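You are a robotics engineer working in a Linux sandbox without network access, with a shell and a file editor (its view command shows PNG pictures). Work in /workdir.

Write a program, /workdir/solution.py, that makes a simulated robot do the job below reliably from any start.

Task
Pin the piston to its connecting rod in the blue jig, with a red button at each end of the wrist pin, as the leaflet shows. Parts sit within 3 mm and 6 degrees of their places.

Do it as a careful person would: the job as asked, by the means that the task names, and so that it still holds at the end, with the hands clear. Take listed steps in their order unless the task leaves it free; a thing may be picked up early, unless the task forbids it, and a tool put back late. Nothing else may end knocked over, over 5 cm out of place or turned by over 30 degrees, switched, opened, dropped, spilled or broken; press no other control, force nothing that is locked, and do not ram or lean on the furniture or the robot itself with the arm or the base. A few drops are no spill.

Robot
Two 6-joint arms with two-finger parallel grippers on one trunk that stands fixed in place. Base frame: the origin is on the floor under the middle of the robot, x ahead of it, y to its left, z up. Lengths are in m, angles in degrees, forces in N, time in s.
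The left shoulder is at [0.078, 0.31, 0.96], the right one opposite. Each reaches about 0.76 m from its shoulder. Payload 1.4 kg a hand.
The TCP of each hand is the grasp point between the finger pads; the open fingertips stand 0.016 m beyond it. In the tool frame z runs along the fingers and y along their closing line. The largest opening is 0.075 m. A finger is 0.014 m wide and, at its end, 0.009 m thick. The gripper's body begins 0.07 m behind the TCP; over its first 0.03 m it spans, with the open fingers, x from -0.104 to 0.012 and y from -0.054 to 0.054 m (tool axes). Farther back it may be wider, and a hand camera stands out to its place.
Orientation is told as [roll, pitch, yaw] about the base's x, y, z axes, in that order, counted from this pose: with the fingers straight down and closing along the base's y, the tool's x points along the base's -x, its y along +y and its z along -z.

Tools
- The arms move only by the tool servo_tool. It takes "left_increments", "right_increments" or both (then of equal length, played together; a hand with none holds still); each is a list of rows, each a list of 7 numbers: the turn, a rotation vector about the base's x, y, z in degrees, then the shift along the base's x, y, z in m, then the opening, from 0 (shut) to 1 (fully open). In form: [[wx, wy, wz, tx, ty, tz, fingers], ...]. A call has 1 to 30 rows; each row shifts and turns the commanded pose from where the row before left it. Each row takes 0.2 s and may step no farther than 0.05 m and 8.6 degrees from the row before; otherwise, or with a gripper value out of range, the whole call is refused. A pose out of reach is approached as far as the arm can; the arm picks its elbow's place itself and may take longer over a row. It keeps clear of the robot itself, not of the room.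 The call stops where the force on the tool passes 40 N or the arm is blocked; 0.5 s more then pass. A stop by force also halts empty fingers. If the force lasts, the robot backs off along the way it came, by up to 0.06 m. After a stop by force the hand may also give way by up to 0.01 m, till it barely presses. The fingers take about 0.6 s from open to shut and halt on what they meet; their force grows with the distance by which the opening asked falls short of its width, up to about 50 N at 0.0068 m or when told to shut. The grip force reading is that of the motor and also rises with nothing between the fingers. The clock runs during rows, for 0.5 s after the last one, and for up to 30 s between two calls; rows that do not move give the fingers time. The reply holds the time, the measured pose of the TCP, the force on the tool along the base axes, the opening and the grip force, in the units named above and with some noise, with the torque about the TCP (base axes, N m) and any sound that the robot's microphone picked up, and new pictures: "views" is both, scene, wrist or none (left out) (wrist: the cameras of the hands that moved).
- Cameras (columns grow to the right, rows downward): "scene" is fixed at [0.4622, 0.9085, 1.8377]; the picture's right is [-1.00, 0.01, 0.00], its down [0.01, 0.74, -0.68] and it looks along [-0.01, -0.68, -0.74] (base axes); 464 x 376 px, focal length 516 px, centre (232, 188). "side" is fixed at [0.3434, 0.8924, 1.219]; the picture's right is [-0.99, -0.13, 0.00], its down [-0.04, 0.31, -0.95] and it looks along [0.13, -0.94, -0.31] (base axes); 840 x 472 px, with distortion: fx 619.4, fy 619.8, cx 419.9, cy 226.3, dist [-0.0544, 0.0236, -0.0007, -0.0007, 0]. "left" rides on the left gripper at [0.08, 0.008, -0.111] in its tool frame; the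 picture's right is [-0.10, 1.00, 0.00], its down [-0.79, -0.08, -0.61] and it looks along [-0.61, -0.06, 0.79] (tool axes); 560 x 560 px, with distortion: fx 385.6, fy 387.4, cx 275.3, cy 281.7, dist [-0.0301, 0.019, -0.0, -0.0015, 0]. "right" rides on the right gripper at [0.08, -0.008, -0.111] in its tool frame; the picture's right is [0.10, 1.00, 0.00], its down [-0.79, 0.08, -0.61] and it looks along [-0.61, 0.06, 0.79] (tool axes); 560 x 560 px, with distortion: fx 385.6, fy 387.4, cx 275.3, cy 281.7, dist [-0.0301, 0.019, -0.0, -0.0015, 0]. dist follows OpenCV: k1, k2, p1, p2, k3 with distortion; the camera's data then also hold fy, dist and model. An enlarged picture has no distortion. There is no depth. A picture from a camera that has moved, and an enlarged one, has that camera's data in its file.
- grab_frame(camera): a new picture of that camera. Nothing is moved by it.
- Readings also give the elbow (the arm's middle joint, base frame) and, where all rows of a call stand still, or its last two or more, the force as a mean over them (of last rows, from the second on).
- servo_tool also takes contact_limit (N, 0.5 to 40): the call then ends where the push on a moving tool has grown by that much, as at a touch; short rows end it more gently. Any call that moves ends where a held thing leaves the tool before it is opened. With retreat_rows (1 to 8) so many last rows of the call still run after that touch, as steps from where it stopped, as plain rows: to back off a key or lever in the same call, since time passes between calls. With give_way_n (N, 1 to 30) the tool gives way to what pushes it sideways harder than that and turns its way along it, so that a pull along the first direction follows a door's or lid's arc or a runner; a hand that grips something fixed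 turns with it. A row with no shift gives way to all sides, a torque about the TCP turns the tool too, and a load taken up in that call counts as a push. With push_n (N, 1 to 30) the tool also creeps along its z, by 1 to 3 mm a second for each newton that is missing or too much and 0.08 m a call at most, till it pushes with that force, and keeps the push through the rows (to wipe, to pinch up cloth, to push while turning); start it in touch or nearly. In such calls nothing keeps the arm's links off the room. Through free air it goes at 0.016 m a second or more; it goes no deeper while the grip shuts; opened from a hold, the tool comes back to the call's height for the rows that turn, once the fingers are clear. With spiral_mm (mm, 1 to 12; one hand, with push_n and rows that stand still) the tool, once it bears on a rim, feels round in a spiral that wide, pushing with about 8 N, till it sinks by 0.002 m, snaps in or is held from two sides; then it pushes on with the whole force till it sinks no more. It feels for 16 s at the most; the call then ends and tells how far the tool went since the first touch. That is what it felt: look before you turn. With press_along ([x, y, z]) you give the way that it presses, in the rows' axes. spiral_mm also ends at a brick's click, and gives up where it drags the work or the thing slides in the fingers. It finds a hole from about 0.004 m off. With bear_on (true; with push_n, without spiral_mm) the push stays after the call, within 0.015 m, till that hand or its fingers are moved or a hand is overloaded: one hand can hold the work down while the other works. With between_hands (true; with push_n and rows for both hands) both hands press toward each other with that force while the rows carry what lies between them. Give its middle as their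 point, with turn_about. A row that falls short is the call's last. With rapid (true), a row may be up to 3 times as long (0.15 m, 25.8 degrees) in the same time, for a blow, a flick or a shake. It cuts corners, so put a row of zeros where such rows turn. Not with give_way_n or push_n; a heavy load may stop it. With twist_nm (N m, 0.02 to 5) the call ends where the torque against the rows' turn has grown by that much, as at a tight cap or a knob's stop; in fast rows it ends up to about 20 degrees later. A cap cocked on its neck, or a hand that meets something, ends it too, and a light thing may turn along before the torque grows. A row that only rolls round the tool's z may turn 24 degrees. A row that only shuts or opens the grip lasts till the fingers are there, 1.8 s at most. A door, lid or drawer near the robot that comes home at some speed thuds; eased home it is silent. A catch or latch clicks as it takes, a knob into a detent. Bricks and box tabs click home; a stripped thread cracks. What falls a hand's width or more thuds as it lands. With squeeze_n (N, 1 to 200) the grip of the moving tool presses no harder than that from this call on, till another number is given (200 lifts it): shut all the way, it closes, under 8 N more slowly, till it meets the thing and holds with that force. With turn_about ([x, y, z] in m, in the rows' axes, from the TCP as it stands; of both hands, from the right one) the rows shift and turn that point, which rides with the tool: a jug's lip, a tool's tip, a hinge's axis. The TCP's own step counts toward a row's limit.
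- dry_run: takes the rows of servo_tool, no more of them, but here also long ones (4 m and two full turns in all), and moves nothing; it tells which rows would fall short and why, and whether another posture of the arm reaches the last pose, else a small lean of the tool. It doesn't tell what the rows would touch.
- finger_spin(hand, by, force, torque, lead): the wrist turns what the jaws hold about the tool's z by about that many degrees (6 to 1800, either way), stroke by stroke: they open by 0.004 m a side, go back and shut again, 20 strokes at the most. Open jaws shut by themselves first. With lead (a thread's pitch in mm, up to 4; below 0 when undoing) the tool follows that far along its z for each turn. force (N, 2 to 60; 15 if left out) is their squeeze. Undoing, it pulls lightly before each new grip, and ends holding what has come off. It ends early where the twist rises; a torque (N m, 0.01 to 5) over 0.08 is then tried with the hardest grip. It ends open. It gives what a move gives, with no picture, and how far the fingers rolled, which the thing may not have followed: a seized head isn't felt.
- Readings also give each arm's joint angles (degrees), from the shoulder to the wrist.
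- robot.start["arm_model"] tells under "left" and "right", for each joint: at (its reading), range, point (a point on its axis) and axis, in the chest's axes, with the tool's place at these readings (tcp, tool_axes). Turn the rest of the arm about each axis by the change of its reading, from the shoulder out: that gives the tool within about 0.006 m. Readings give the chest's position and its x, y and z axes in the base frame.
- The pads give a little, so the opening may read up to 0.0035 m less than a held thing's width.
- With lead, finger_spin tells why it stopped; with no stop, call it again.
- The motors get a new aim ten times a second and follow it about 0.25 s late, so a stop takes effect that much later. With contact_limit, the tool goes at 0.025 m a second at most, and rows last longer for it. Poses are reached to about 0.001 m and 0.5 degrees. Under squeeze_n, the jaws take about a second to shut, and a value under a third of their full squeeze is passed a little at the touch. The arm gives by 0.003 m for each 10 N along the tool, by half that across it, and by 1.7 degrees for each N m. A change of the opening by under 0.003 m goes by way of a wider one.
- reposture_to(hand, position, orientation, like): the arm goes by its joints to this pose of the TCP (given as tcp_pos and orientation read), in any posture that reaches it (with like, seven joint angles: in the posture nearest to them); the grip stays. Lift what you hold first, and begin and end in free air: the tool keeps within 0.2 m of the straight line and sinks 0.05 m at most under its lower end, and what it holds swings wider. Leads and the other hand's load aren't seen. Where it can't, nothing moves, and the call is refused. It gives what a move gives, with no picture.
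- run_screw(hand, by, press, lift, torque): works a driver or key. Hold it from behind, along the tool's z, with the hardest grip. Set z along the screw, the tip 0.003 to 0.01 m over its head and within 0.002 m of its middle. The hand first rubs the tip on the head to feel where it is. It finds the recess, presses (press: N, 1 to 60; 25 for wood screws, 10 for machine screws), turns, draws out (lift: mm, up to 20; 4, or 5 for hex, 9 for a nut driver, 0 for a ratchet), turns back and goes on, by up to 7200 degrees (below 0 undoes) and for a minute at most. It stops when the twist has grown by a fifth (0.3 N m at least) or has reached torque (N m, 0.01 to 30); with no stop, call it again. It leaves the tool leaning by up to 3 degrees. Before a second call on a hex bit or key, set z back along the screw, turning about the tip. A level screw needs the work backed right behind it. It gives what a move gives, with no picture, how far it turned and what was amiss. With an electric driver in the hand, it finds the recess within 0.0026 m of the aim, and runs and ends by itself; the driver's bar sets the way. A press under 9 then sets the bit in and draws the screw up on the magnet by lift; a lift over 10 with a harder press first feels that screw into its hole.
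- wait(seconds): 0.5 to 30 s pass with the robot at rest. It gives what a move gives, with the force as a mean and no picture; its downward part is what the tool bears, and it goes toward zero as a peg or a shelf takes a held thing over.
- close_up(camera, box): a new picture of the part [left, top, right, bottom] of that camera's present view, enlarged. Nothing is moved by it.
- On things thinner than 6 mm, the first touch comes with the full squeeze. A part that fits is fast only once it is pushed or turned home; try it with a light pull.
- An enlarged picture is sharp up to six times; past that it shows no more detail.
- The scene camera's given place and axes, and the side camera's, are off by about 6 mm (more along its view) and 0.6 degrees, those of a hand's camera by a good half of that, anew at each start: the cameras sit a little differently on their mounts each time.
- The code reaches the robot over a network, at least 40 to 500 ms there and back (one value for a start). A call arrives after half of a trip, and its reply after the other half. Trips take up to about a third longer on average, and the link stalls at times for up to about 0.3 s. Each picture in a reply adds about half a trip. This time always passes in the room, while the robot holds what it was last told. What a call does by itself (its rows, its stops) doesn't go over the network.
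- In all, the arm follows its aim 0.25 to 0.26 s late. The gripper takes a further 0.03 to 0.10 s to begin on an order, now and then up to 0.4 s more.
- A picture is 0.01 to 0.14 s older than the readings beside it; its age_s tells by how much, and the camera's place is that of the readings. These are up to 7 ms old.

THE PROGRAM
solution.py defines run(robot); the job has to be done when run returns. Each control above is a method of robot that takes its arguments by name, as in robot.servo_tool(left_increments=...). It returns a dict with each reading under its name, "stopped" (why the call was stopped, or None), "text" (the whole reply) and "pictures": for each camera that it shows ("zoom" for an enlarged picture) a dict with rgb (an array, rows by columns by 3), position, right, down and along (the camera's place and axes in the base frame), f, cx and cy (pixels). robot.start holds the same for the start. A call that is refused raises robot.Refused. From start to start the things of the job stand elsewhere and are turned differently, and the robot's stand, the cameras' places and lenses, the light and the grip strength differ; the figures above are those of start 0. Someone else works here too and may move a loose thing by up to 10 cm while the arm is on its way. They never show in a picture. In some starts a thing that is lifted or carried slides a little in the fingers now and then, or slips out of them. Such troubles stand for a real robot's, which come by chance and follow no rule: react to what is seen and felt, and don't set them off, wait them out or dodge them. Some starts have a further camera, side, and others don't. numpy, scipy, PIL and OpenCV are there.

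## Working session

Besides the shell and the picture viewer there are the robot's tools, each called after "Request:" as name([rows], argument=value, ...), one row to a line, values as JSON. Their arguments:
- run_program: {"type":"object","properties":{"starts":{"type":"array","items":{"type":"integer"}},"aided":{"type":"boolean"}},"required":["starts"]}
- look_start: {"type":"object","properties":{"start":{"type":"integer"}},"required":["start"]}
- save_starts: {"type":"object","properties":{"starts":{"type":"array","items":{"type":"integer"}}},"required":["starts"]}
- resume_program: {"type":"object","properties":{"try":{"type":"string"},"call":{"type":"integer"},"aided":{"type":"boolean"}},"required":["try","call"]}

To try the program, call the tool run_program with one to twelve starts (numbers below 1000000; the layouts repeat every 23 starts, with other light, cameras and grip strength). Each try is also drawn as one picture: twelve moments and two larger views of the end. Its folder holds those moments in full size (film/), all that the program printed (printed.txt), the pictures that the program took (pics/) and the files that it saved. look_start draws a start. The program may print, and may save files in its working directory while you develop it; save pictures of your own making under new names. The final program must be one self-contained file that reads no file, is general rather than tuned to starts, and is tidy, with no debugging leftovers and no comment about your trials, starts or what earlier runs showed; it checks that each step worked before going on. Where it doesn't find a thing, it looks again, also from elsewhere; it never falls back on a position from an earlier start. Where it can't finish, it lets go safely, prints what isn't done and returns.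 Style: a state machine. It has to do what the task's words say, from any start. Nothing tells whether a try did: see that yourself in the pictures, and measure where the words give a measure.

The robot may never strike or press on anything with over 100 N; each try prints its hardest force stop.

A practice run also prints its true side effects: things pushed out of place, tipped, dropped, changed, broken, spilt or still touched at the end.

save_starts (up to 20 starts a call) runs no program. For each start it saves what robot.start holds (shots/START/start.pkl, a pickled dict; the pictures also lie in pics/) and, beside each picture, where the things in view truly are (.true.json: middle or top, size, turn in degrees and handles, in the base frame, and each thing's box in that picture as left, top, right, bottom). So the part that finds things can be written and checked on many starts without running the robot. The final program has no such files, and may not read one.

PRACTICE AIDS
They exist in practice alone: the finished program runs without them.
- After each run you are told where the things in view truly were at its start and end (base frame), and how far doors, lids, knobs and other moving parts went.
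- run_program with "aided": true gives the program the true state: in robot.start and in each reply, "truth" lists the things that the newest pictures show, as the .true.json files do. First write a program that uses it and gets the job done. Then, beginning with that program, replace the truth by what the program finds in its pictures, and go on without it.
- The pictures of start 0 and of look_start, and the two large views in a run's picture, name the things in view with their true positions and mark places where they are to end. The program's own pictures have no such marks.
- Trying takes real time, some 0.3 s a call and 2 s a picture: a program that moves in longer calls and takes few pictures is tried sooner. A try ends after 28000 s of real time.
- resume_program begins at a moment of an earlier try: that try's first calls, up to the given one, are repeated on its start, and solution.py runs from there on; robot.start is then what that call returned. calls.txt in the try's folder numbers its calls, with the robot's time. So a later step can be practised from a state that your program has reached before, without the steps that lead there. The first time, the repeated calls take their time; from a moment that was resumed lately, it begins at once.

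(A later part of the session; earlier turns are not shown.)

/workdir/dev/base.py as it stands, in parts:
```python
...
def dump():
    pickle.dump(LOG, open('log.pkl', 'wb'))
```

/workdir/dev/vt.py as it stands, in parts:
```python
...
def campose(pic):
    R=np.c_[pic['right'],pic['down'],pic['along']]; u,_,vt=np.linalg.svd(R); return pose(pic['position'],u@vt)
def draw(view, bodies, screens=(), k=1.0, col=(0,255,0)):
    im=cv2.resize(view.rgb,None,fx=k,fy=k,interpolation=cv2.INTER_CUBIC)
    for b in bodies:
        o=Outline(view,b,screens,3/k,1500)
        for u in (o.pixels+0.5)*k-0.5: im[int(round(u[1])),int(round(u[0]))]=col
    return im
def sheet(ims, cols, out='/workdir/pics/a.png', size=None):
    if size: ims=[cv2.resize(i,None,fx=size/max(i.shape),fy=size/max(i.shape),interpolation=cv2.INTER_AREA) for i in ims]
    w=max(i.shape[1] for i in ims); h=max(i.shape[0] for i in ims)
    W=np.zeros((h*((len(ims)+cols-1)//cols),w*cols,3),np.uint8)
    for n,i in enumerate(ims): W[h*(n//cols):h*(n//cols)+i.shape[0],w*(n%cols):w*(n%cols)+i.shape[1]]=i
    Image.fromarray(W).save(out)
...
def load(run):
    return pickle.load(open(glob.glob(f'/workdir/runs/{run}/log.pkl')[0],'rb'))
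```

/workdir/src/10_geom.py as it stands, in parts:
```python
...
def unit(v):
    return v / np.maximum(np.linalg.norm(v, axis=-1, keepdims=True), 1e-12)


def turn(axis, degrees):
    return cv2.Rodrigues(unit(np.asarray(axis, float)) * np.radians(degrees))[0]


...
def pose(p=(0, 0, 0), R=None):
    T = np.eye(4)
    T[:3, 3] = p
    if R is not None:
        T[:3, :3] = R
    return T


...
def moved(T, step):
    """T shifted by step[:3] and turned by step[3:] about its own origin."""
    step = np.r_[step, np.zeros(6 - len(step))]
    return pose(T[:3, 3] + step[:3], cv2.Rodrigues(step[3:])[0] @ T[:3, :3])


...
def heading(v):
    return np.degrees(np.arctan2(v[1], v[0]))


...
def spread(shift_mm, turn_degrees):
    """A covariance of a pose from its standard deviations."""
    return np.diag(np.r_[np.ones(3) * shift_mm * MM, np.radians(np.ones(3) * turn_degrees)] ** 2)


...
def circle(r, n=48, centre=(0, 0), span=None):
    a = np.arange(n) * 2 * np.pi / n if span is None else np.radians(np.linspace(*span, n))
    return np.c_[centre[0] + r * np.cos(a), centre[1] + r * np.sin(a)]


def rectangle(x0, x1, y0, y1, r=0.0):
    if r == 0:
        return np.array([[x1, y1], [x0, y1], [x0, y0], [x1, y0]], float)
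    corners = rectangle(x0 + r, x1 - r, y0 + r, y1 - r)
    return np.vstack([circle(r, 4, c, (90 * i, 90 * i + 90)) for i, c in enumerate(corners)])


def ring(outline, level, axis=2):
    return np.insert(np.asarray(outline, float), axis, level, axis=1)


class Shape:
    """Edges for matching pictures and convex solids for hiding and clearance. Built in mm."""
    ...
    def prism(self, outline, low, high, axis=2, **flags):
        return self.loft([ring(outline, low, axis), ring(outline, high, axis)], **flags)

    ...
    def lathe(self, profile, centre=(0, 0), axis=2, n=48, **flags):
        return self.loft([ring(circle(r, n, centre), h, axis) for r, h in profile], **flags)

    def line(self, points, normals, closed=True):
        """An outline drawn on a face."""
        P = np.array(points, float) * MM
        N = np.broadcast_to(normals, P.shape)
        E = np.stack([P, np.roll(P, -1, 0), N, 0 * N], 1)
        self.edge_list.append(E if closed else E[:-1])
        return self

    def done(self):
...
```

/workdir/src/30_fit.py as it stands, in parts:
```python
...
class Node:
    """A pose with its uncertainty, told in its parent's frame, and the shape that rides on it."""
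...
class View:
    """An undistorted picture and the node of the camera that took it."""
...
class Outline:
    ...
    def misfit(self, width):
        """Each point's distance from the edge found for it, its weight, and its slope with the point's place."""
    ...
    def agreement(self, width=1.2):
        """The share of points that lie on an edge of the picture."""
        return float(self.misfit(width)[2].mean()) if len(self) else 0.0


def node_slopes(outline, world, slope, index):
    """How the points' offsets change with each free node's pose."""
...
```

View /workdir/pics/a.png

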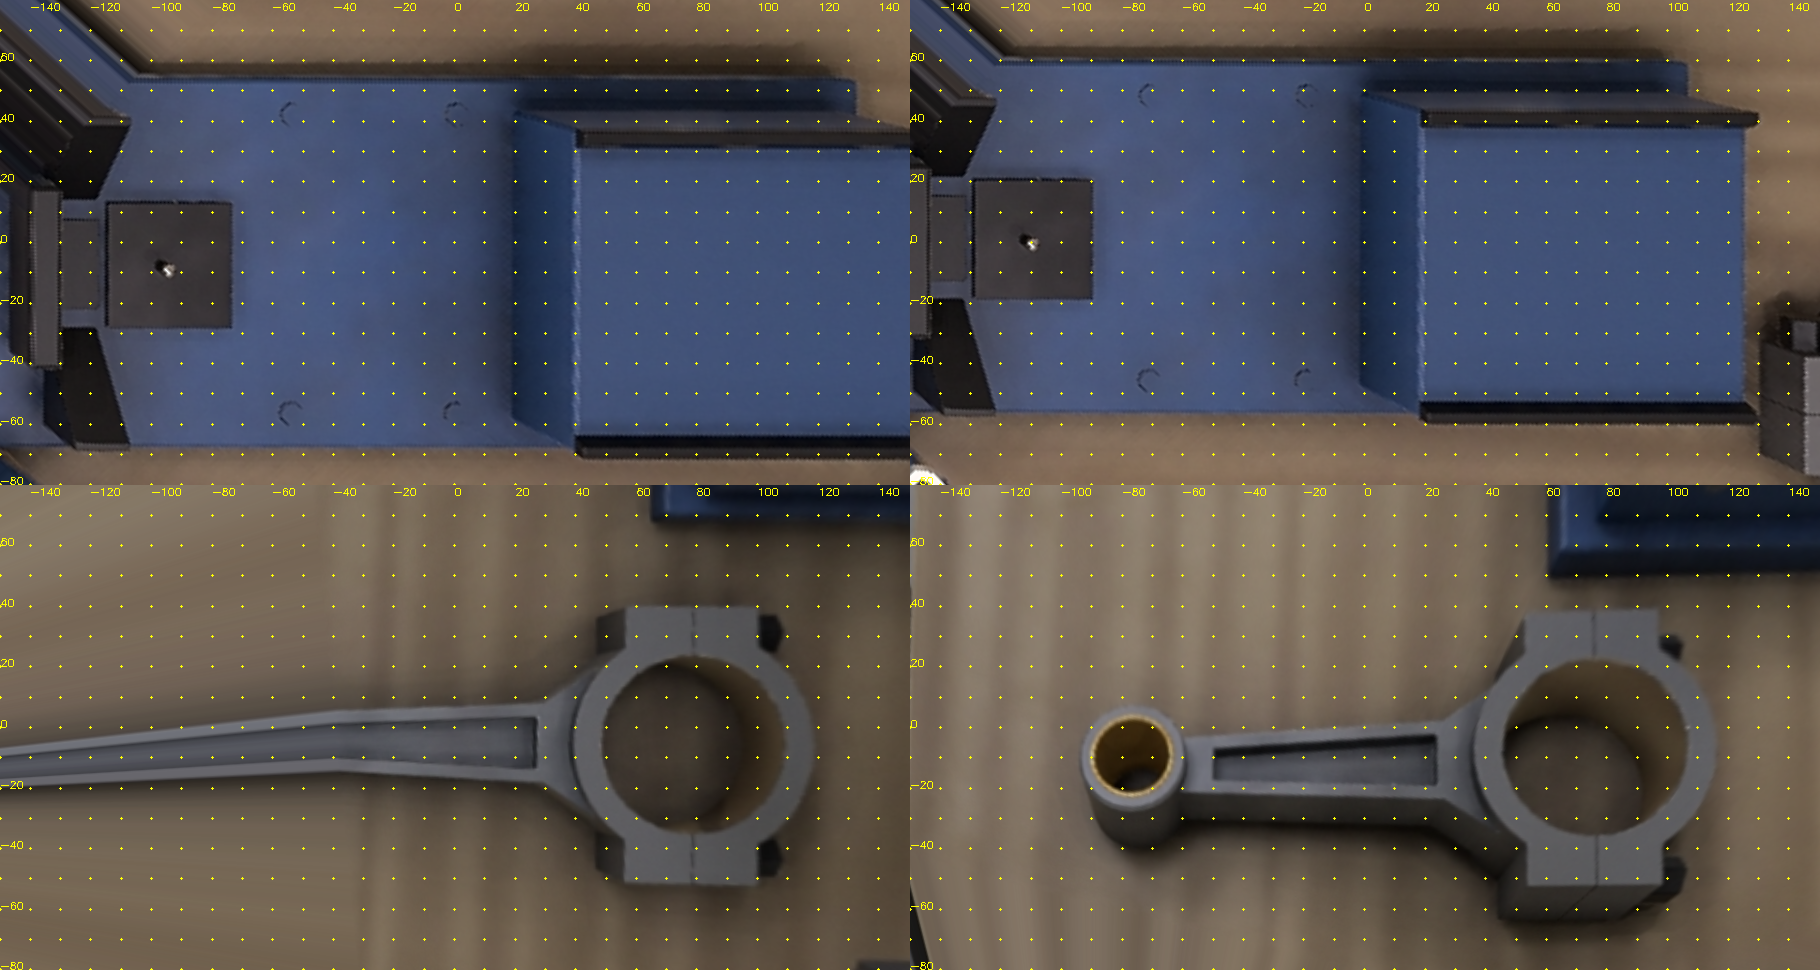

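```bash
cd /workdir; cat > dev/pm.py <<'EOF'
PISTON=dict(R=51,crown=-37,cb=0.6,g1a=-32.5,g1b=-31,g2a=-27.5,g2b=-26,g3a=-22.5,g3b=-20,belt=-18,bw=19,bend=18.5,bch=6,btop=49.5,bin=12.7,bore=11.8,
  sk=37,send=22,sin=47.5,pa=27,p0=-14,p1=18,w0=27,w1=31,wend=13,sR=50.8)
def piston(**d):
    globals().update({'_'+k:v for k,v in d.items()})
    s=Shape()
    s.lathe([(_R-_cb,_crown),(_R,_crown+_cb),(_R,_belt)],axis=0,n=72)
    for x in (_g1a,_g1b,_g2a,_g2b,_g3a,_g3b):
        c=circle(_R,72); s.line(ring(c,x,0), unit(ring(c,0,0)))
    for g in (1,-1):
        out=[(_belt,-_bw),(_bend-_bch,-_bw),(_bend,-_bw+_bch),(_bend,_bw-_bch),(_bend-_bch,_bw),(_belt,_bw)]
        s.prism(out,g*_bin,g*_btop)
        s.line(ring(circle(_bore),g*_btop),g*Z); s.line(ring(circle(_bore),g*_bin),-g*Z)
        o,i=g*circle(_sR,17,span=(-_sk,_sk)),g*circle(_sin,17,span=(-_sk,_sk))
        s.prism(np.vstack([o,i[::-1]]),_belt,_send,axis=0,solid=False)
        for k in range(0,16,4): s.prism([o[k],o[k+2],o[k+4],i[k+4]*1.003,i[k]*1.003],_belt,_send,axis=0,edges=False)
        a=g*circle(_sR,13,span=(-_pa,_pa)); pts=np.vstack([ring(a,_p0,0),ring(a[::-1],_p1,0)])
        s.line(pts,unit(pts*[0,1,1]))
        for h in (1,-1): s.box(_belt,_wend,*sorted((h*_bw,h*40)),*sorted((g*_w0,g*_w1)))
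    return s.done()
JIG=dict(x0=-56,x1=228,w=60,h=12,r=1.5,px0=-19.5,px1=21.5,pw=20.5,ph=15,qx0=-34,qx1=-22,qw=15,qh=13.5,sx0=-47,sx1=-36,sw=30,sh=34,sr=1.5,
  vx0=-35,vx1=-21,v0=20,v0h=14,v1=50,vh=47,v2=53,bx0=115,bx1=220,bw=51,bh=53,br=1,rw0=46,rw1=51,rh=59,pr=1.9,pt=24,lx0=128,lx1=207,lz0=22,lz1=44)
def jig(**d):
    globals().update({'_'+k:v for k,v in d.items()})
    s=Shape()
    s.box(_x0,_x1,-_w,_w,0,_h,_r); s.box(_px0,_px1,-_pw,_pw,_h,_ph); s.box(_qx0,_qx1,-_qw,_qw,_h,_qh)
    s.box(_sx0,_sx1,-_sw,_sw,_h,_sh,_sr); s.box(_bx0,_bx1,-_bw,_bw,_h,_bh,_br)
    for g in (1,-1):
        s.prism([(g*_v0,_h),(g*_v2,_h),(g*_v2,_vh),(g*_v1,_vh),(g*_v0,_v0h)],_vx0,_vx1,axis=0)
        s.box(_bx0,_bx1,*sorted((g*_rw0,g*_rw1)),_bh,_rh)
    s.lathe([(_pr,_ph),(_pr,_pt-0.8),(_pr-0.8,_pt)],n=16)
    s.line(ring(rectangle(_lx0,_lx1,_lz0,_lz1),-_bw,1),-Y)
    return s.done()
ROD=dict(L=145.4,eo=16.5,eh=12,ec=0.8,ei=13.4,eb=12.2,bo=38,bi=28.5,bh=12,e0=21.5,e1=21.5,ew=44,sh=7.5,s0=9,s1=11.5,sx=96,s2=24,sx2=117,k0=26,k1=96,kw0=5.5,kw1=8.5,nx=29,nw=36,nr=6)
def rod(**d):
    globals().update({'_'+k:v for k,v in d.items()})
    s=Shape()
    s.lathe([(_eo-_ec,-_eh),(_eo,_ec-_eh),(_eo,_eh-_ec),(_eo-_ec,_eh)])
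    s.lathe([(_bo,-_bh),(_bo,_bh)],centre=(_L,0),n=64)
    s.box(_L-_e0,_L+_e1,-_ew,_ew,-_bh,_bh)
    s.prism([(12,-_s0),(_sx,-_s1),(_sx,_s1),(12,_s0)],-_sh,_sh,edges=False)
    s.prism([(_sx,-_s1),(_sx2,-_s2),(_sx2,_s2),(_sx,_s1)],-_sh,_sh,edges=False)
    s.prism([(12,-_s0),(_sx,-_s1),(_sx2,-_s2),(_sx2,_s2),(_sx,_s1),(12,_s0)],-_sh,_sh,solid=False)
    for g in (1,-1):
        s.line(ring(circle(_ei),g*_eh),g*Z); s.line(ring(circle(_bi,64,(_L,0)),g*_bh),g*Z)
        s.line(ring([(_k0,-_kw0),(_k1,-_kw1),(_k1,_kw1),(_k0,_kw0)],g*_sh),g*Z)
        s.lathe([(_nr,_L+_e1),(_nr,_L+_nx)],centre=(g*_nw,0),axis=0,n=8,edges=False)
    return s.done()
PIN=dict(r=11.5,h=31.5,c=1.5,ri=7.5)
def pin(**d):
    globals().update({'_'+k:v for k,v in d.items()})
    s=Shape(); s.lathe([(_r-_c,-_h),(_r,_c-_h),(_r,_h-_c),(_r-_c,_h)])
    for g in (1,-1): s.line(ring(circle(_ri),g*_h),g*Z)
    return s.done()
BUTTON=dict(r=11.5,h=9,c=1.2,ri=2.6)
button=pin
MODELS=dict(piston=(piston,PISTON),jig=(jig,JIG),rod=(rod,ROD),pin=(pin,PIN),button=(button,BUTTON))
import os
if os.path.exists('/workdir/dev/dims.json'):
    for k,v in json.load(open('/workdir/dev/dims.json')).items(): MODELS[k][1].update(v)
def savedims(): json.dump({k:{a:round(float(b),3) for a,b in v[1].items()} for k,v in MODELS.items()},open('/workdir/dev/dims.json','w'))
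def fitdims(name, items, fixed=(), reach=4, rounds=3, sigma=2.0):
    """items: (list of views sharing a camera, body node); every item has its own free pose."""
    build,D=MODELS[name]; keys=[k for k in D if k not in fixed]
    for rd in range(rounds):
        S=build(**D); dS=[]
        for k in keys:
            S2=build(**{**D,k:D[k]+0.01}); dS.append(((S2.a-S.a)/0.01,(S2.b-S.b)/0.01))
        H=np.eye(len(keys))/sigma**2; g=np.zeros(len(keys)); ag=[]
        for views,body in items:
            body.shape=S; body.cov=spread(5,3)
            outs=fit([(v,body) for v in views],[body],reaches=(reach,),spacing=3)
            A=np.zeros((6+len(keys),)*2); b=np.zeros(6+len(keys)); A[:6,:6]=np.linalg.inv(spread(5,3))
            for o in outs:
                w,miss,wt,slope=o.misfit(max(1.0,reach*0.4)); J=node_slopes(o,w,slope,{body:0}); sl=slope@body.T[:3,:3]
                Jd=np.stack([((da[o.edge]*(1-o.part[:,None])+db[o.edge]*o.part[:,None])*sl).sum(1) for da,db in dS],1)
                J=np.hstack([J,Jd]); A+=J.T@(J*wt[:,None]); b+=J.T@(wt*miss); ag.append(o.agreement())
            K=np.linalg.solve(A[:6,:6],np.c_[A[:6,6:],b[:6]]); H+=A[6:,6:]-A[6:,:6]@K[:,:-1]; g+=b[6:]-A[6:,:6]@K[:,-1]
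        st=np.linalg.solve(H,g)
        for k,d in zip(keys,st): D[k]+=1.3*d
    sd=np.sqrt(np.diag(np.linalg.inv(H)))
    print(name,'agree',np.round(np.mean(ag),2),' '.join(f'{k}={D[k]:.2f}'+('?' if e>0.15 else '') for k,e in zip(keys,sd)))
def groups(log, tags):
    out=[]
    for tag,rd,r in log:
        p=list(r['pictures'].values())[0]
        if tag in tags: out.append([View(p,Node(campose(p),None))]); out[-1][0].rd=rd
        elif tag[:-1] in tags and tag[-1]=='z': out[-1].append(View(p,out[-1][0].camera))
        elif any(tag in (t+'scene',t+'side') for t in tags): out.append([View(p,Node(campose(p),None))]); out[-1][0].rd=None
    return out
def grab(views, body, n=24, sh=8, seed=0):
    rng=np.random.default_rng(seed); T0=body.local; best=(-1,)
    for i in range(n):
        body.local=moved(T0,np.r_[rng.normal(0,sh*MM,3),rng.normal(0,0.03,3)]); body.cov=spread(10,4)
        o=fit([(views[0],body)],[body],reaches=(20,10,5),spacing=6)
        a=o[0].agreement() if o else 0
        if a>best[0]: best=(a,body.local)
    body.local=best[1]; body.cov=spread(5,3); fit([(v,body) for v in views],[body],reaches=(10,6,4)); return best[0]
EOF
cat > dev/t3.py <<'EOF'
exec(open('/workdir/dev/vt.py').read()); exec(open('/workdir/dev/pm.py').read())
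S=piston(**PISTON); items=[]
for run,T in (('006_start9',pose([0.403,0.24,0.78],turn(Z,-165))@pose([0.0075,0,0])),('006_start13',pose([0.485,0.189,0.759],turn(Z,174)@turn(Y,-90))@pose([0.0075,0,0])),('006_start2',pose([0.439,0.295,0.781],turn(Z,23)@turn(X,90))@pose([0.0075,0,0]))):
    for g in groups(load(run),['piston']):
        b=Node(T,None,S); t=time.time(); a=grab(g,b,10); items.append((g,b)); print(run,round(a,2),gap(T,b.T)*[1e3,1e3,1e3,57,57,57],round(time.time()-t,1))
pickle.dump(items,open('/workdir/dev/items_piston.pkl','wb'))
sheet([draw(g[-1],[b]) for g,b in items[1:30:2]][:12],4,size=450)
EOF
python3 dev/t3.py
```

```text
006_start9 0.24 [19.354  5.422 -9.448 -1.218 -0.618 11.186] 0.4
006_start9 0.7 [ 1.283 -1.732  2.253  0.061 -2.577 -0.164] 0.5
006_start9 0.73 [-8.677  2.     1.564  0.965 -0.244 -0.218] 0.5
006_start9 0.71 [-10.323   1.036  -1.744   0.62   -0.307  -0.835] 0.5
006_start9 0.71 [-5.986  4.757 -2.568  1.889  0.373 -0.536] 0.5
006_start9 0.63 [-6.55   4.138 -9.743  0.909 -3.316  1.27 ] 0.5
006_start9 0.71 [-4.885  4.434 -3.943  1.861 -0.28   0.128] 0.4
006_start9 0.73 [-8.21   2.559 -7.95   0.857 -0.55  -0.496] 0.5
006_start9 0.71 [-5.488 -2.646 -1.873  1.431 -0.603  0.005] 0.5
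006_start9 0.73 [-1.951 -0.738 -1.067  0.384 -0.734 -0.073] 0.4
006_start13 0.51 [  5.788  -2.791 -11.352 -10.835   4.221  -0.436] 0.4
006_start13 0.47 [-1.807 12.215  1.759  1.045 -2.23   0.799] 0.5
006_start13 0.47 [-2.234  1.187 -1.374 -3.788 -2.025 -3.525] 0.5
006_start13 0.42 [-6.89   4.492  5.339 -2.904 -0.745 -3.74 ] 0.5
006_start13 0.44 [-4.259  7.534 -8.764 -0.707  3.174 -7.983] 0.6
006_start13 0.52 [ -4.545   4.751  -5.119  -2.405   1.119 -11.095] 0.6
006_start13 0.5 [-0.925  3.384  5.487 -3.098 -6.199  2.067] 0.5
006_start13 0.51 [  7.81    7.204  -6.606   4.309  -6.351 -10.818] 0.5
006_start13 0.44 [  4.231   9.013 -11.204   3.409  -1.027  -2.821] 0.5
006_start2 0.7 [ 0.427  1.578 12.807  0.21  -0.735  0.85 ] 0.5
006_start2 0.6 [ 5.112 -5.033  1.944 -0.743 -0.384  1.323] 0.5
006_start2 0.64 [  8.097 -10.142  -6.954  -3.808  -4.091  -0.272] 0.5
006_start2 0.71 [ 8.208 -8.386 -1.307 -2.868 -2.115  0.236] 0.5
006_start2 0.71 [  3.147 -12.282  -4.101  -3.147  -2.084   0.062] 0.5
006_start2 0.72 [-0.181 -7.228 -1.827 -2.729 -3.056  0.898] 0.5
006_start2 0.7 [ 5.973 -5.151  3.318 -3.745 -3.4    1.391] 0.5
006_start2 0.76 [ 8.842 -9.823  5.737 -1.66  -2.376 -0.717] 0.5
006_start2 0.75 [ 9.299 -5.095 -4.225 -1.366 -0.867 -0.091] 0.5
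006_start2 0.7 [ 9.504 -0.8   -2.835 -2.048 -1.601  0.548] 0.5
```

View /workdir/pics/a.png

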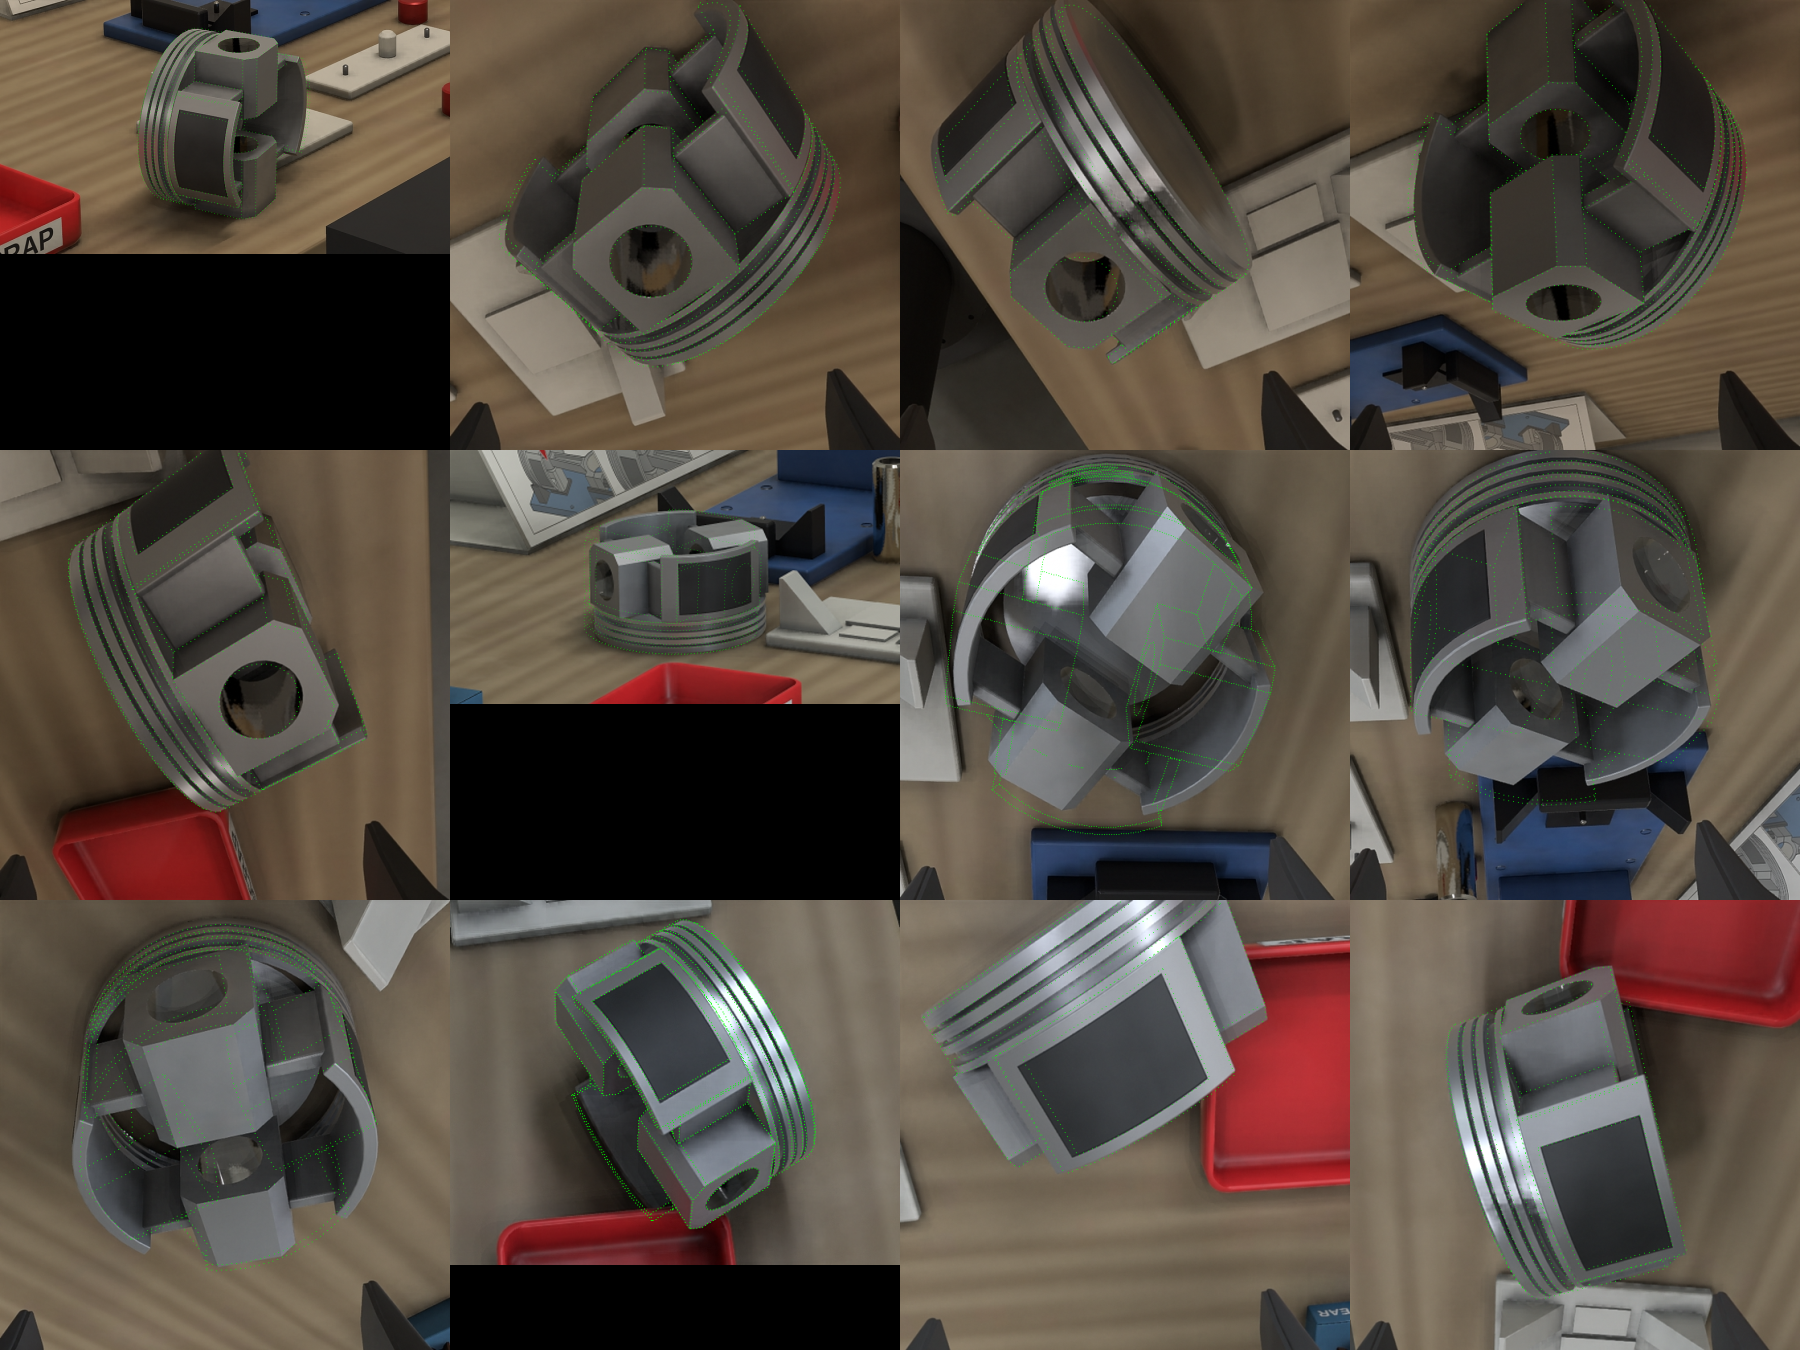

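```bash
cd /workdir; cat > dev/t4.py <<'EOF'
exec(open('/workdir/dev/vt.py').read()); exec(open('/workdir/dev/pm.py').read())
items=pickle.load(open('/workdir/dev/items_piston.pkl','rb'))
best=(-1,)
g,b=items[10]
for yaw in range(0,180,10):
    b.local=pose([0.485,0.189,0.759],turn(Z,yaw)@turn(Y,-90))@pose([0.0075,0,0]); T=b.local; a=grab(g,b,3)
    if a>best[0]: best=(a,yaw,T)
print(best[:2])
for g,b in items[10:19]:
    b.local=best[2]; print(round(grab(g,b,16),2),end=' ')
items=[(g[-1:],b) for g,b in items[1:]]
PISTON['pa']=29
for r in (10,8,6,4,3): fitdims('piston',items,fixed=('R',),reach=r)
savedims()
pickle.dump(items,open('/workdir/dev/items_piston2.pkl','wb'))
sheet([draw(g[-1],[b],k=1.5) for g,b in (items[3],items[11])],2)
EOF
python3 dev/t4.py
```

```text
(0.7403839778071489, 50)
0.74 0.58 0.7 0.69 0.71 0.7 0.7 0.7 0.71 piston agree 0.72 crown=-37.96 cb=0.13 g1a=-33.00 g1b=-32.94 g2a=-28.53 g2b=-28.38 g3a=-24.81 g3b=-21.29 belt=-19.51 bw=19.25 bend=19.38 bch=5.98 btop=50.04 bin=13.09 bore=12.10 sk=39.87 send=21.11 sin=46.58 pa=27.94 p0=-14.04 p1=17.17 w0=26.46 w1=30.90 wend=12.90 sR=51.25
piston agree 0.75 crown=-38.00 cb=0.14 g1a=-32.87 g1b=-32.86 g2a=-28.38 g2b=-28.35 g3a=-24.83 g3b=-21.16 belt=-19.04 bw=19.24 bend=19.35 bch=5.96 btop=50.02 bin=13.12 bore=12.15 sk=39.83 send=21.07 sin=46.57 pa=28.00 p0=-14.09 p1=17.09 w0=26.46 w1=30.92 wend=12.91 sR=51.23
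piston agree 0.77 crown=-38.05 cb=0.23 g1a=-32.63 g1b=-32.62 g2a=-28.12 g2b=-28.11 g3a=-24.94 g3b=-21.20 belt=-18.75 bw=19.19 bend=19.26 bch=5.94 btop=49.96 bin=13.10 bore=12.16 sk=39.85 send=20.98 sin=46.53 pa=28.02 p0=-14.17 p1=17.00 w0=26.45 w1=30.95 wend=12.85 sR=51.16
piston agree 0.78 crown=-37.76 cb=0.21 g1a=-32.31 g1b=-32.31 g2a=-27.79 g2b=-27.79 g3a=-24.93 g3b=-21.07 belt=-18.65 bw=19.14 bend=19.23 bch=5.90 btop=49.87 bin=13.09 bore=12.17 sk=39.85 send=20.95 sin=46.45 pa=28.04 p0=-14.09 p1=17.03 w0=26.43 w1=30.90 wend=12.85 sR=51.09
piston agree 0.79 crown=-37.44 cb=-0.02 g1a=-32.24 g1b=-32.24 g2a=-27.71 g2b=-27.71 g3a=-24.95 g3b=-21.05 belt=-18.64 bw=19.12 bend=19.23 bch=5.88 btop=49.84 bin=13.08 bore=12.18 sk=39.83 send=20.93 sin=46.43 pa=28.03 p0=-14.11 p1=17.03 w0=26.41 w1=30.90 wend=12.87 sR=51.07
```

View /workdir/pics/a.png

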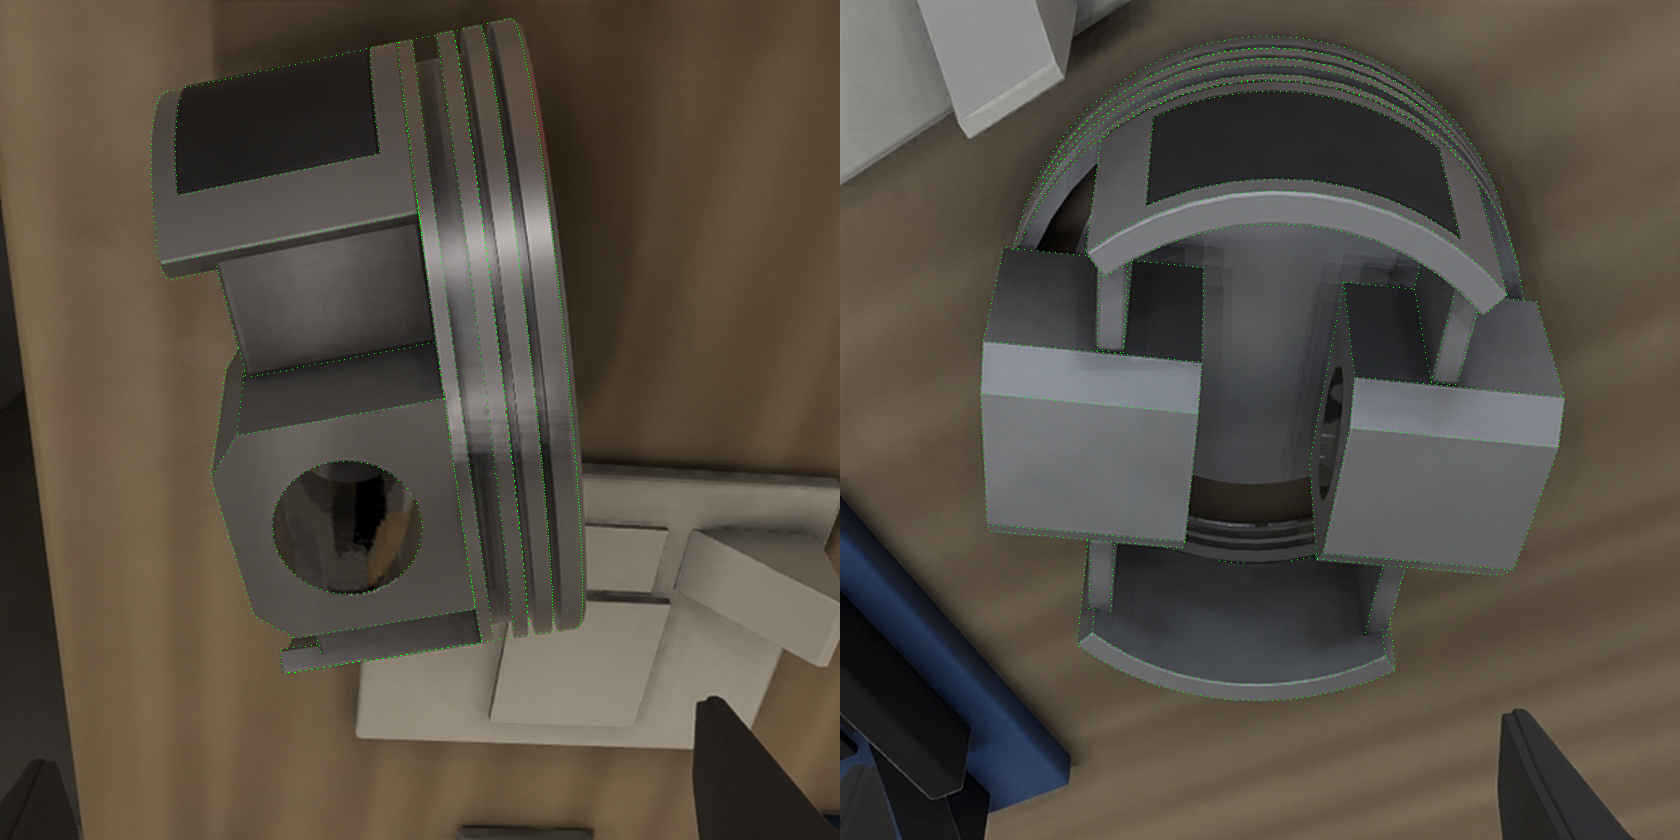

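```bash
cd /workdir; cat > dev/t5.py <<'EOF'
exec(open('/workdir/dev/vt.py').read()); exec(open('/workdir/dev/pm.py').read())
items=pickle.load(open('/workdir/dev/items_piston2.pkl','rb'))
PISTON.update(g1a=-33.3,g1b=-31.8,g2a=-28.8,g2b=-27.3,crown=-38,cb=0.8)
for r in (2.5,2): fitdims('piston',items,fixed=('R','cb'),reach=r)
S=jig(**JIG); items=[]
for run,T in (('007_start19',pose([0.522,-0.018,0.73],turn(Z,-90))),('007_start11',pose([0.50,0.078,0.73],turn(Z,-93)))):
    gs=groups(load(run),['jig','peg','cradle','strip'])
    for n,g in enumerate(gs):
        if run=='007_start19' and n in(2,3): continue
        b=Node(T,None,S); a=grab(g,b,24); print(run,n,round(a,2),gap(T,b.T)*[1e3,1e3,1e3,57,57,57])
        if n==0: T=pose([*b.p[:2],0.73],turn(Z,heading(b.T[:3,0])))
        items.append((g,b))
pickle.dump(items,open('/workdir/dev/items_jig.pkl','wb')); savedims()
sheet([draw(g[0],[b]) for g,b in items][::2],4,size=450)
EOF
python3 dev/t5.py
```

```text
piston agree 0.78 crown=-38.19 g1a=-33.64 g1b=-32.19 g2a=-29.13 g2b=-27.67 g3a=-24.91 g3b=-21.02 belt=-18.63 bw=19.11 bend=19.18 bch=5.88 btop=49.79 bin=13.07 bore=12.17 sk=39.80 send=20.89 sin=46.41 pa=28.03 p0=-14.09 p1=17.01 w0=26.39 w1=30.88 wend=12.83 sR=51.06
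piston agree 0.78 crown=-38.18 g1a=-33.64 g1b=-32.19 g2a=-29.12 g2b=-27.66 g3a=-24.91 g3b=-21.01 belt=-18.63 bw=19.11 bend=19.18 bch=5.88 btop=49.79 bin=13.07 bore=12.17 sk=39.81 send=20.89 sin=46.40 pa=28.03 p0=-14.09 p1=17.01 w0=26.39 w1=30.88 wend=12.84 sR=51.05
007_start19 0 0.8 [ 0.965 -3.593  0.602 -1.847  0.812  0.181]
007_start19 1 0.78 [ 0.809 -0.078  4.812  0.798  0.668 -0.568]
007_start19 4 0.59 [-6.205 -5.778  2.491  0.238 -3.21   1.537]
007_start19 5 0.73 [-8.905 -1.128  2.391 -1.026 -1.548  1.264]
007_start19 6 0.69 [ -9.196 -13.688   4.47   -1.405  -1.339   1.096]
007_start19 7 0.75 [ 2.276 -5.72  21.946  1.174 -4.322 -0.853]
007_start19 8 0.78 [  5.07  -20.647  11.545   0.12   -2.772  -1.002]
007_start19 9 0.67 [-2.488  3.786 29.729  2.582 -3.944 -0.889]
007_start11 0 0.51 [10.914 -2.831  4.748  0.869 -1.459  3.383]
007_start11 1 0.19 [  5.224 -10.197  -4.101   1.88   -2.703   2.09 ]
007_start11 2 0.77 [-0.451  9.489 11.187 -0.389  0.128 -0.444]
007_start11 3 0.67 [ 0.029 12.993 14.353 -1.053  0.186 -0.325]
007_start11 4 0.62 [ 1.223 -2.941  1.204 -1.706  1.513  1.348]
007_start11 5 0.55 [ 3.793  5.36   3.136 -2.226  0.583  1.21 ]
007_start11 6 0.69 [ 5.378 -3.696 -2.337 -2.83   0.056  1.608]
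007_start11 7 0.69 [-5.436 -0.599  2.776 -0.54   2.314  1.92 ]
007_start11 8 0.72 [13.698 18.48  21.858  4.004 -4.461 -3.148]
007_start11 9 0.79 [18.601  2.161 22.132  3.312 -2.325 -3.185]
007_start11 10 0.47 [19.526 15.826 15.265  7.248 -4.86   1.011]
```

View /workdir/pics/a.png

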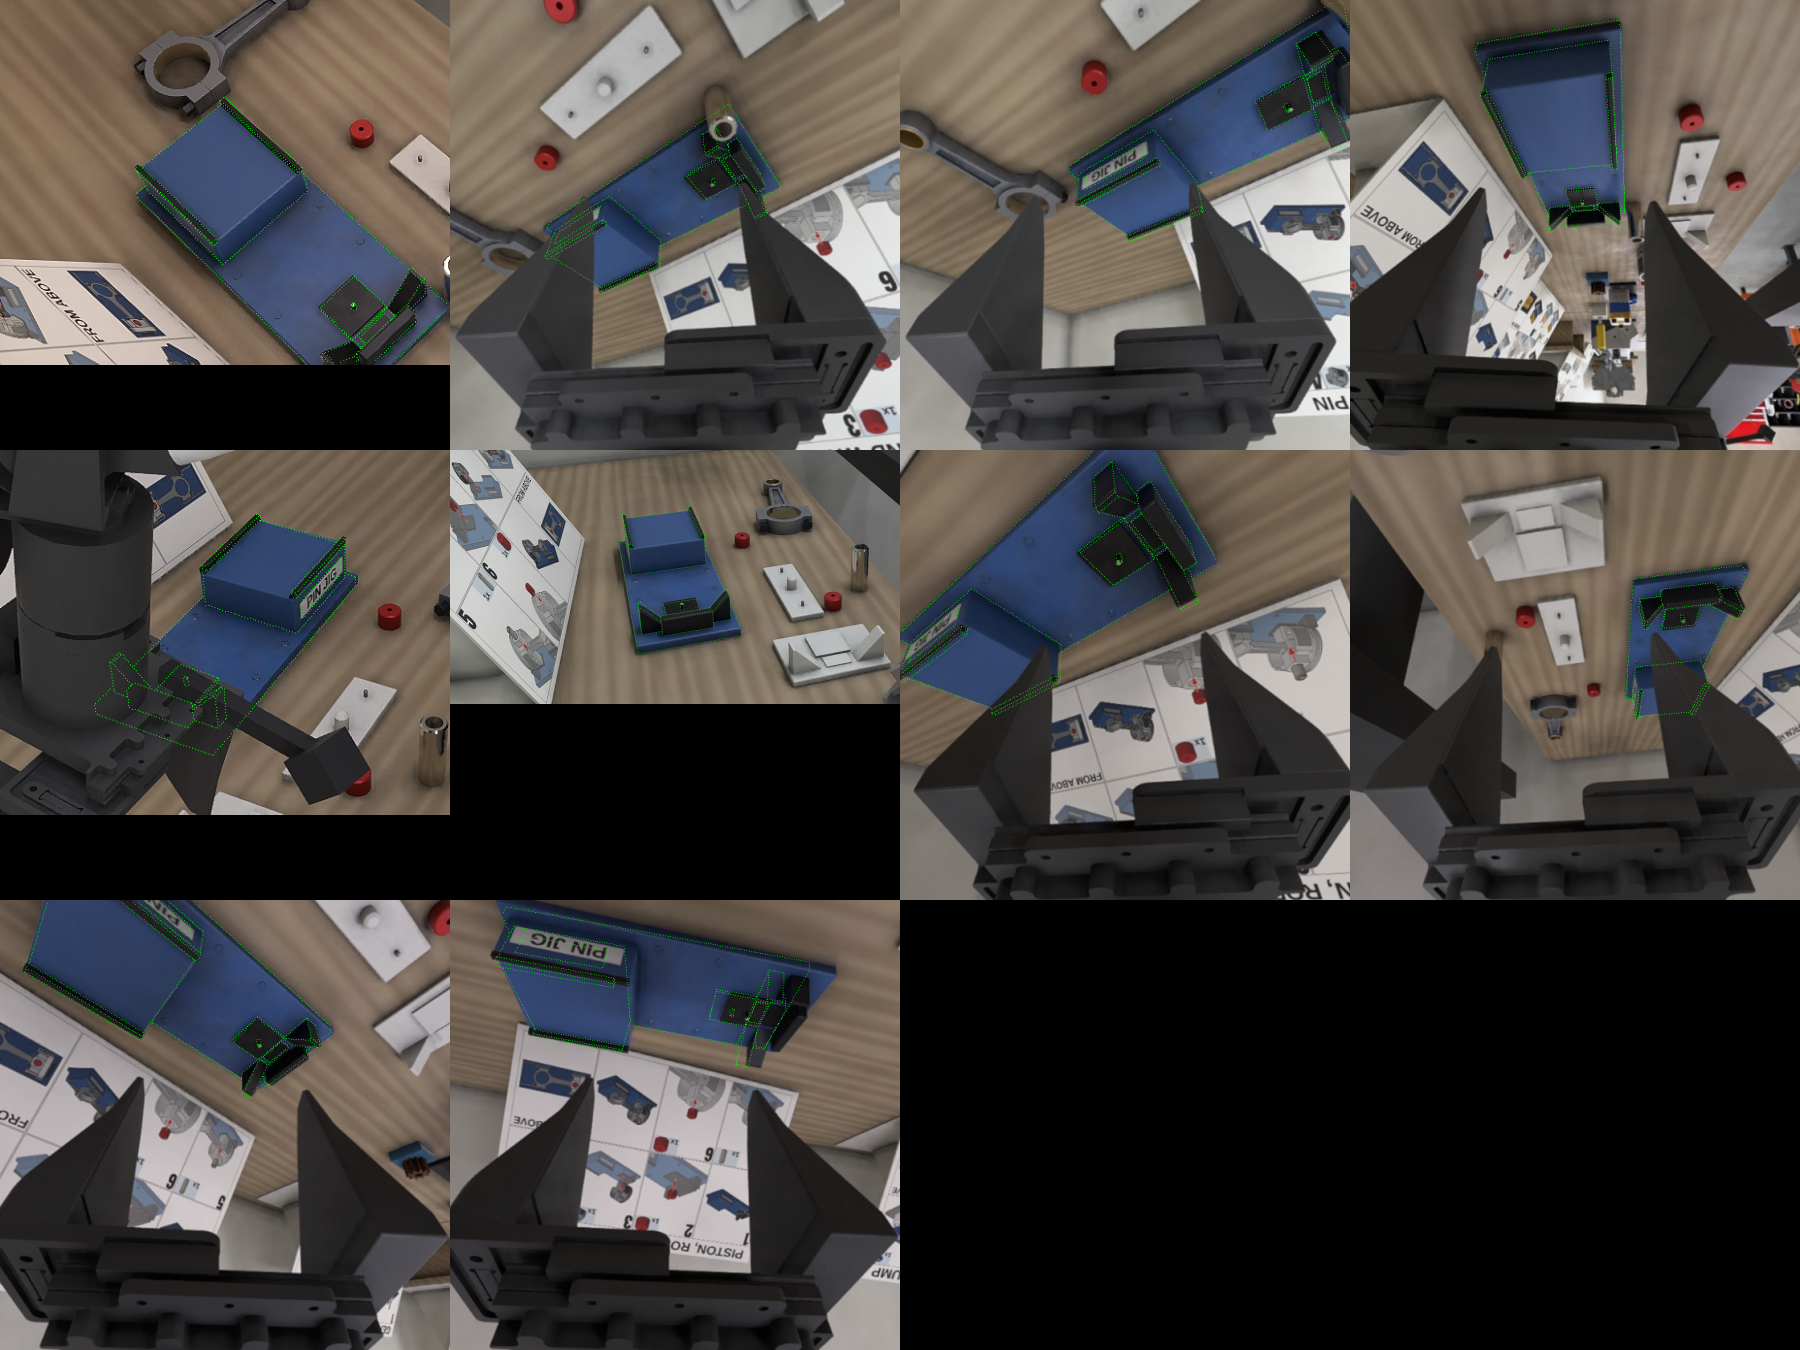

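```bash
cd /workdir; cat > dev/t6.py <<'EOF'
exec(open('/workdir/dev/vt.py').read()); exec(open('/workdir/dev/pm.py').read())
items=pickle.load(open('/workdir/dev/items_jig.pkl','rb'))
items=[it for n,it in enumerate(items) if n not in (9,18)]
for r in (10,7,5,3): fitdims('jig',items,fixed=('w','r','sr','br'),reach=r,rounds=2)
pickle.dump(items,open('/workdir/dev/items_jig2.pkl','wb'))
ims=[draw(items[11][0][1],[items[11][1]],k=1.1), draw(items[5][0][1],[items[5][1]],k=1.1)]
for name,tag,cases in (('rod','rod',(('007_start19',pose([0.394,-0.337,0.742])@pose([-0.0835,0,0])),('007_start11',pose([0.303,-0.223,0.742],turn(Z,82))@pose([-0.0835,0,0])))),
   ('pin','pin',(('007_start19',pose([0.439,0.028,0.7615])),('007_start11',pose([0.273,0.071,0.7615])))),
   ('button','button',(('007_start19',pose([0.383,-0.155,0.739])),('007_start11',pose([0.395,-0.109,0.739]))))):
    S=MODELS[name][0](**MODELS[name][1]); its=[]
    for run,T in cases:
        for g in groups(load(run),[tag]):
            b=Node(T,None,S); a=grab(g,b,60); print(name,round(a,2),end='; '); its.append((g,b))
    pickle.dump(its,open(f'/workdir/dev/items_{name}.pkl','wb'))
    for r in (8,5,3): fitdims(name,its,fixed=dict(rod=('L','nx','nw','nr','eb'),pin=('h',),button=('h',))[name],reach=r,rounds=2)
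    ims+=[draw(g[-1],[b],k=1.1) for g,b in (its[1:3] if name=='rod' else its[:1])]
savedims(); sheet(ims,3)
EOF
python3 dev/t6.py
```

```text
jig agree 0.73 x0=-57.14 x1=228.87 h=12.28 px0=-18.62 px1=23.56 pw=20.45 ph=14.47 qx0=-36.47 qx1=-19.60 qw=14.84 qh=13.18 sx0=-47.94 sx1=-37.28 sw=28.93 sh=34.19 vx0=-36.18 vx1=-19.34 v0=20.75 v0h=12.01 v1=50.04 vh=42.78 v2=52.42 bx0=115.45 bx1=222.23 bw=50.36 bh=50.72 rw0=46.52 rw1=50.22 rh=55.96 pr=1.44 pt=23.12 lx0=125.18 lx1=212.52? lz0=21.65 lz1=39.11
jig agree 0.78 x0=-57.59 x1=229.06 h=12.39 px0=-18.97 px1=23.44 pw=20.40 ph=14.74 qx0=-37.62 qx1=-19.13 qw=14.69 qh=13.43 sx0=-48.37 sx1=-37.78 sw=28.93 sh=34.22 vx0=-36.60 vx1=-19.50 v0=20.81 v0h=12.19 v1=49.70 vh=42.20 v2=52.46 bx0=115.47 bx1=222.36 bw=50.35 bh=50.57 rw0=46.57 rw1=50.19 rh=56.32 pr=1.65 pt=23.60 lx0=124.70 lx1=213.21 lz0=21.50 lz1=39.25
jig agree 0.78 x0=-57.78 x1=228.69 h=12.22 px0=-18.98 px1=23.24 pw=20.34 ph=14.82 qx0=-37.30 qx1=-19.37 qw=14.57 qh=13.66 sx0=-48.44 sx1=-37.90 sw=28.91 sh=34.08 vx0=-36.73 vx1=-19.64 v0=20.77 v0h=12.10 v1=49.61 vh=41.93 v2=52.41 bx0=115.26 bx1=221.99 bw=50.31 bh=50.44 rw0=46.53 rw1=50.16 rh=56.15 pr=1.82 pt=23.62 lx0=124.46 lx1=212.97 lz0=21.27 lz1=39.15
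jig agree 0.79 x0=-58.05 x1=228.38 h=11.96 px0=-18.92 px1=23.17 pw=20.30 ph=14.64 qx0=-37.18 qx1=-19.39 qw=14.55 qh=13.43 sx0=-48.42 sx1=-37.86 sw=28.87 sh=33.78 vx0=-36.79 vx1=-19.68 v0=20.74 v0h=11.87 v1=49.47 vh=41.42 v2=52.34 bx0=115.06 bx1=221.64 bw=50.31 bh=50.28 rw0=46.57 rw1=50.18 rh=55.83 pr=1.89 pt=23.34 lx0=124.31 lx1=212.62 lz0=21.08 lz1=38.98
rod 0.7; rod 0.69; rod 0.69; rod 0.71; rod 0.7; rod 0.74; rod 0.52; rod 0.35; rod agree 0.65 eo=17.06 eh=11.44 ec=0.28 ei=12.71 bo=37.56 bi=28.26 bh=11.29 e0=21.32 e1=21.56 ew=44.01 sh=7.58 s0=8.91 s1=12.65 sx=99.03 s2=23.62? sx2=117.12? k0=25.81 k1=97.31 kw0=5.20 kw1=8.52
rod agree 0.67 eo=17.27 eh=11.11 ec=0.02 ei=12.66 bo=37.16 bi=28.26 bh=11.53 e0=21.07 e1=20.97 ew=43.88 sh=7.42 s0=8.99 s1=12.78 sx=99.98 s2=23.76? sx2=116.66? k0=25.96 k1=97.80 kw0=5.23 kw1=8.46
rod agree 0.67 eo=17.36 eh=11.04 ec=-0.00 ei=12.71 bo=37.07 bi=28.28 bh=11.65 e0=20.97 e1=20.42 ew=43.90 sh=7.33 s0=9.04 s1=12.82 sx=100.25 s2=24.89 sx2=117.93 k0=25.99 k1=98.05 kw0=5.31 kw1=8.57
pin 0.75; pin 0.74; pin agree 0.77 r=12.28 c=1.55 ri=7.73
pin agree 0.77 r=12.00 c=1.51 ri=7.58
pin agree 0.78 r=11.79 c=1.50 ri=7.48
button 0.8; button 0.81; button agree 0.81 r=11.35 c=1.14 ri=2.49
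button agree 0.8 r=11.49 c=1.17 ri=2.52
button agree 0.81 r=11.58 c=1.18 ri=2.54
```

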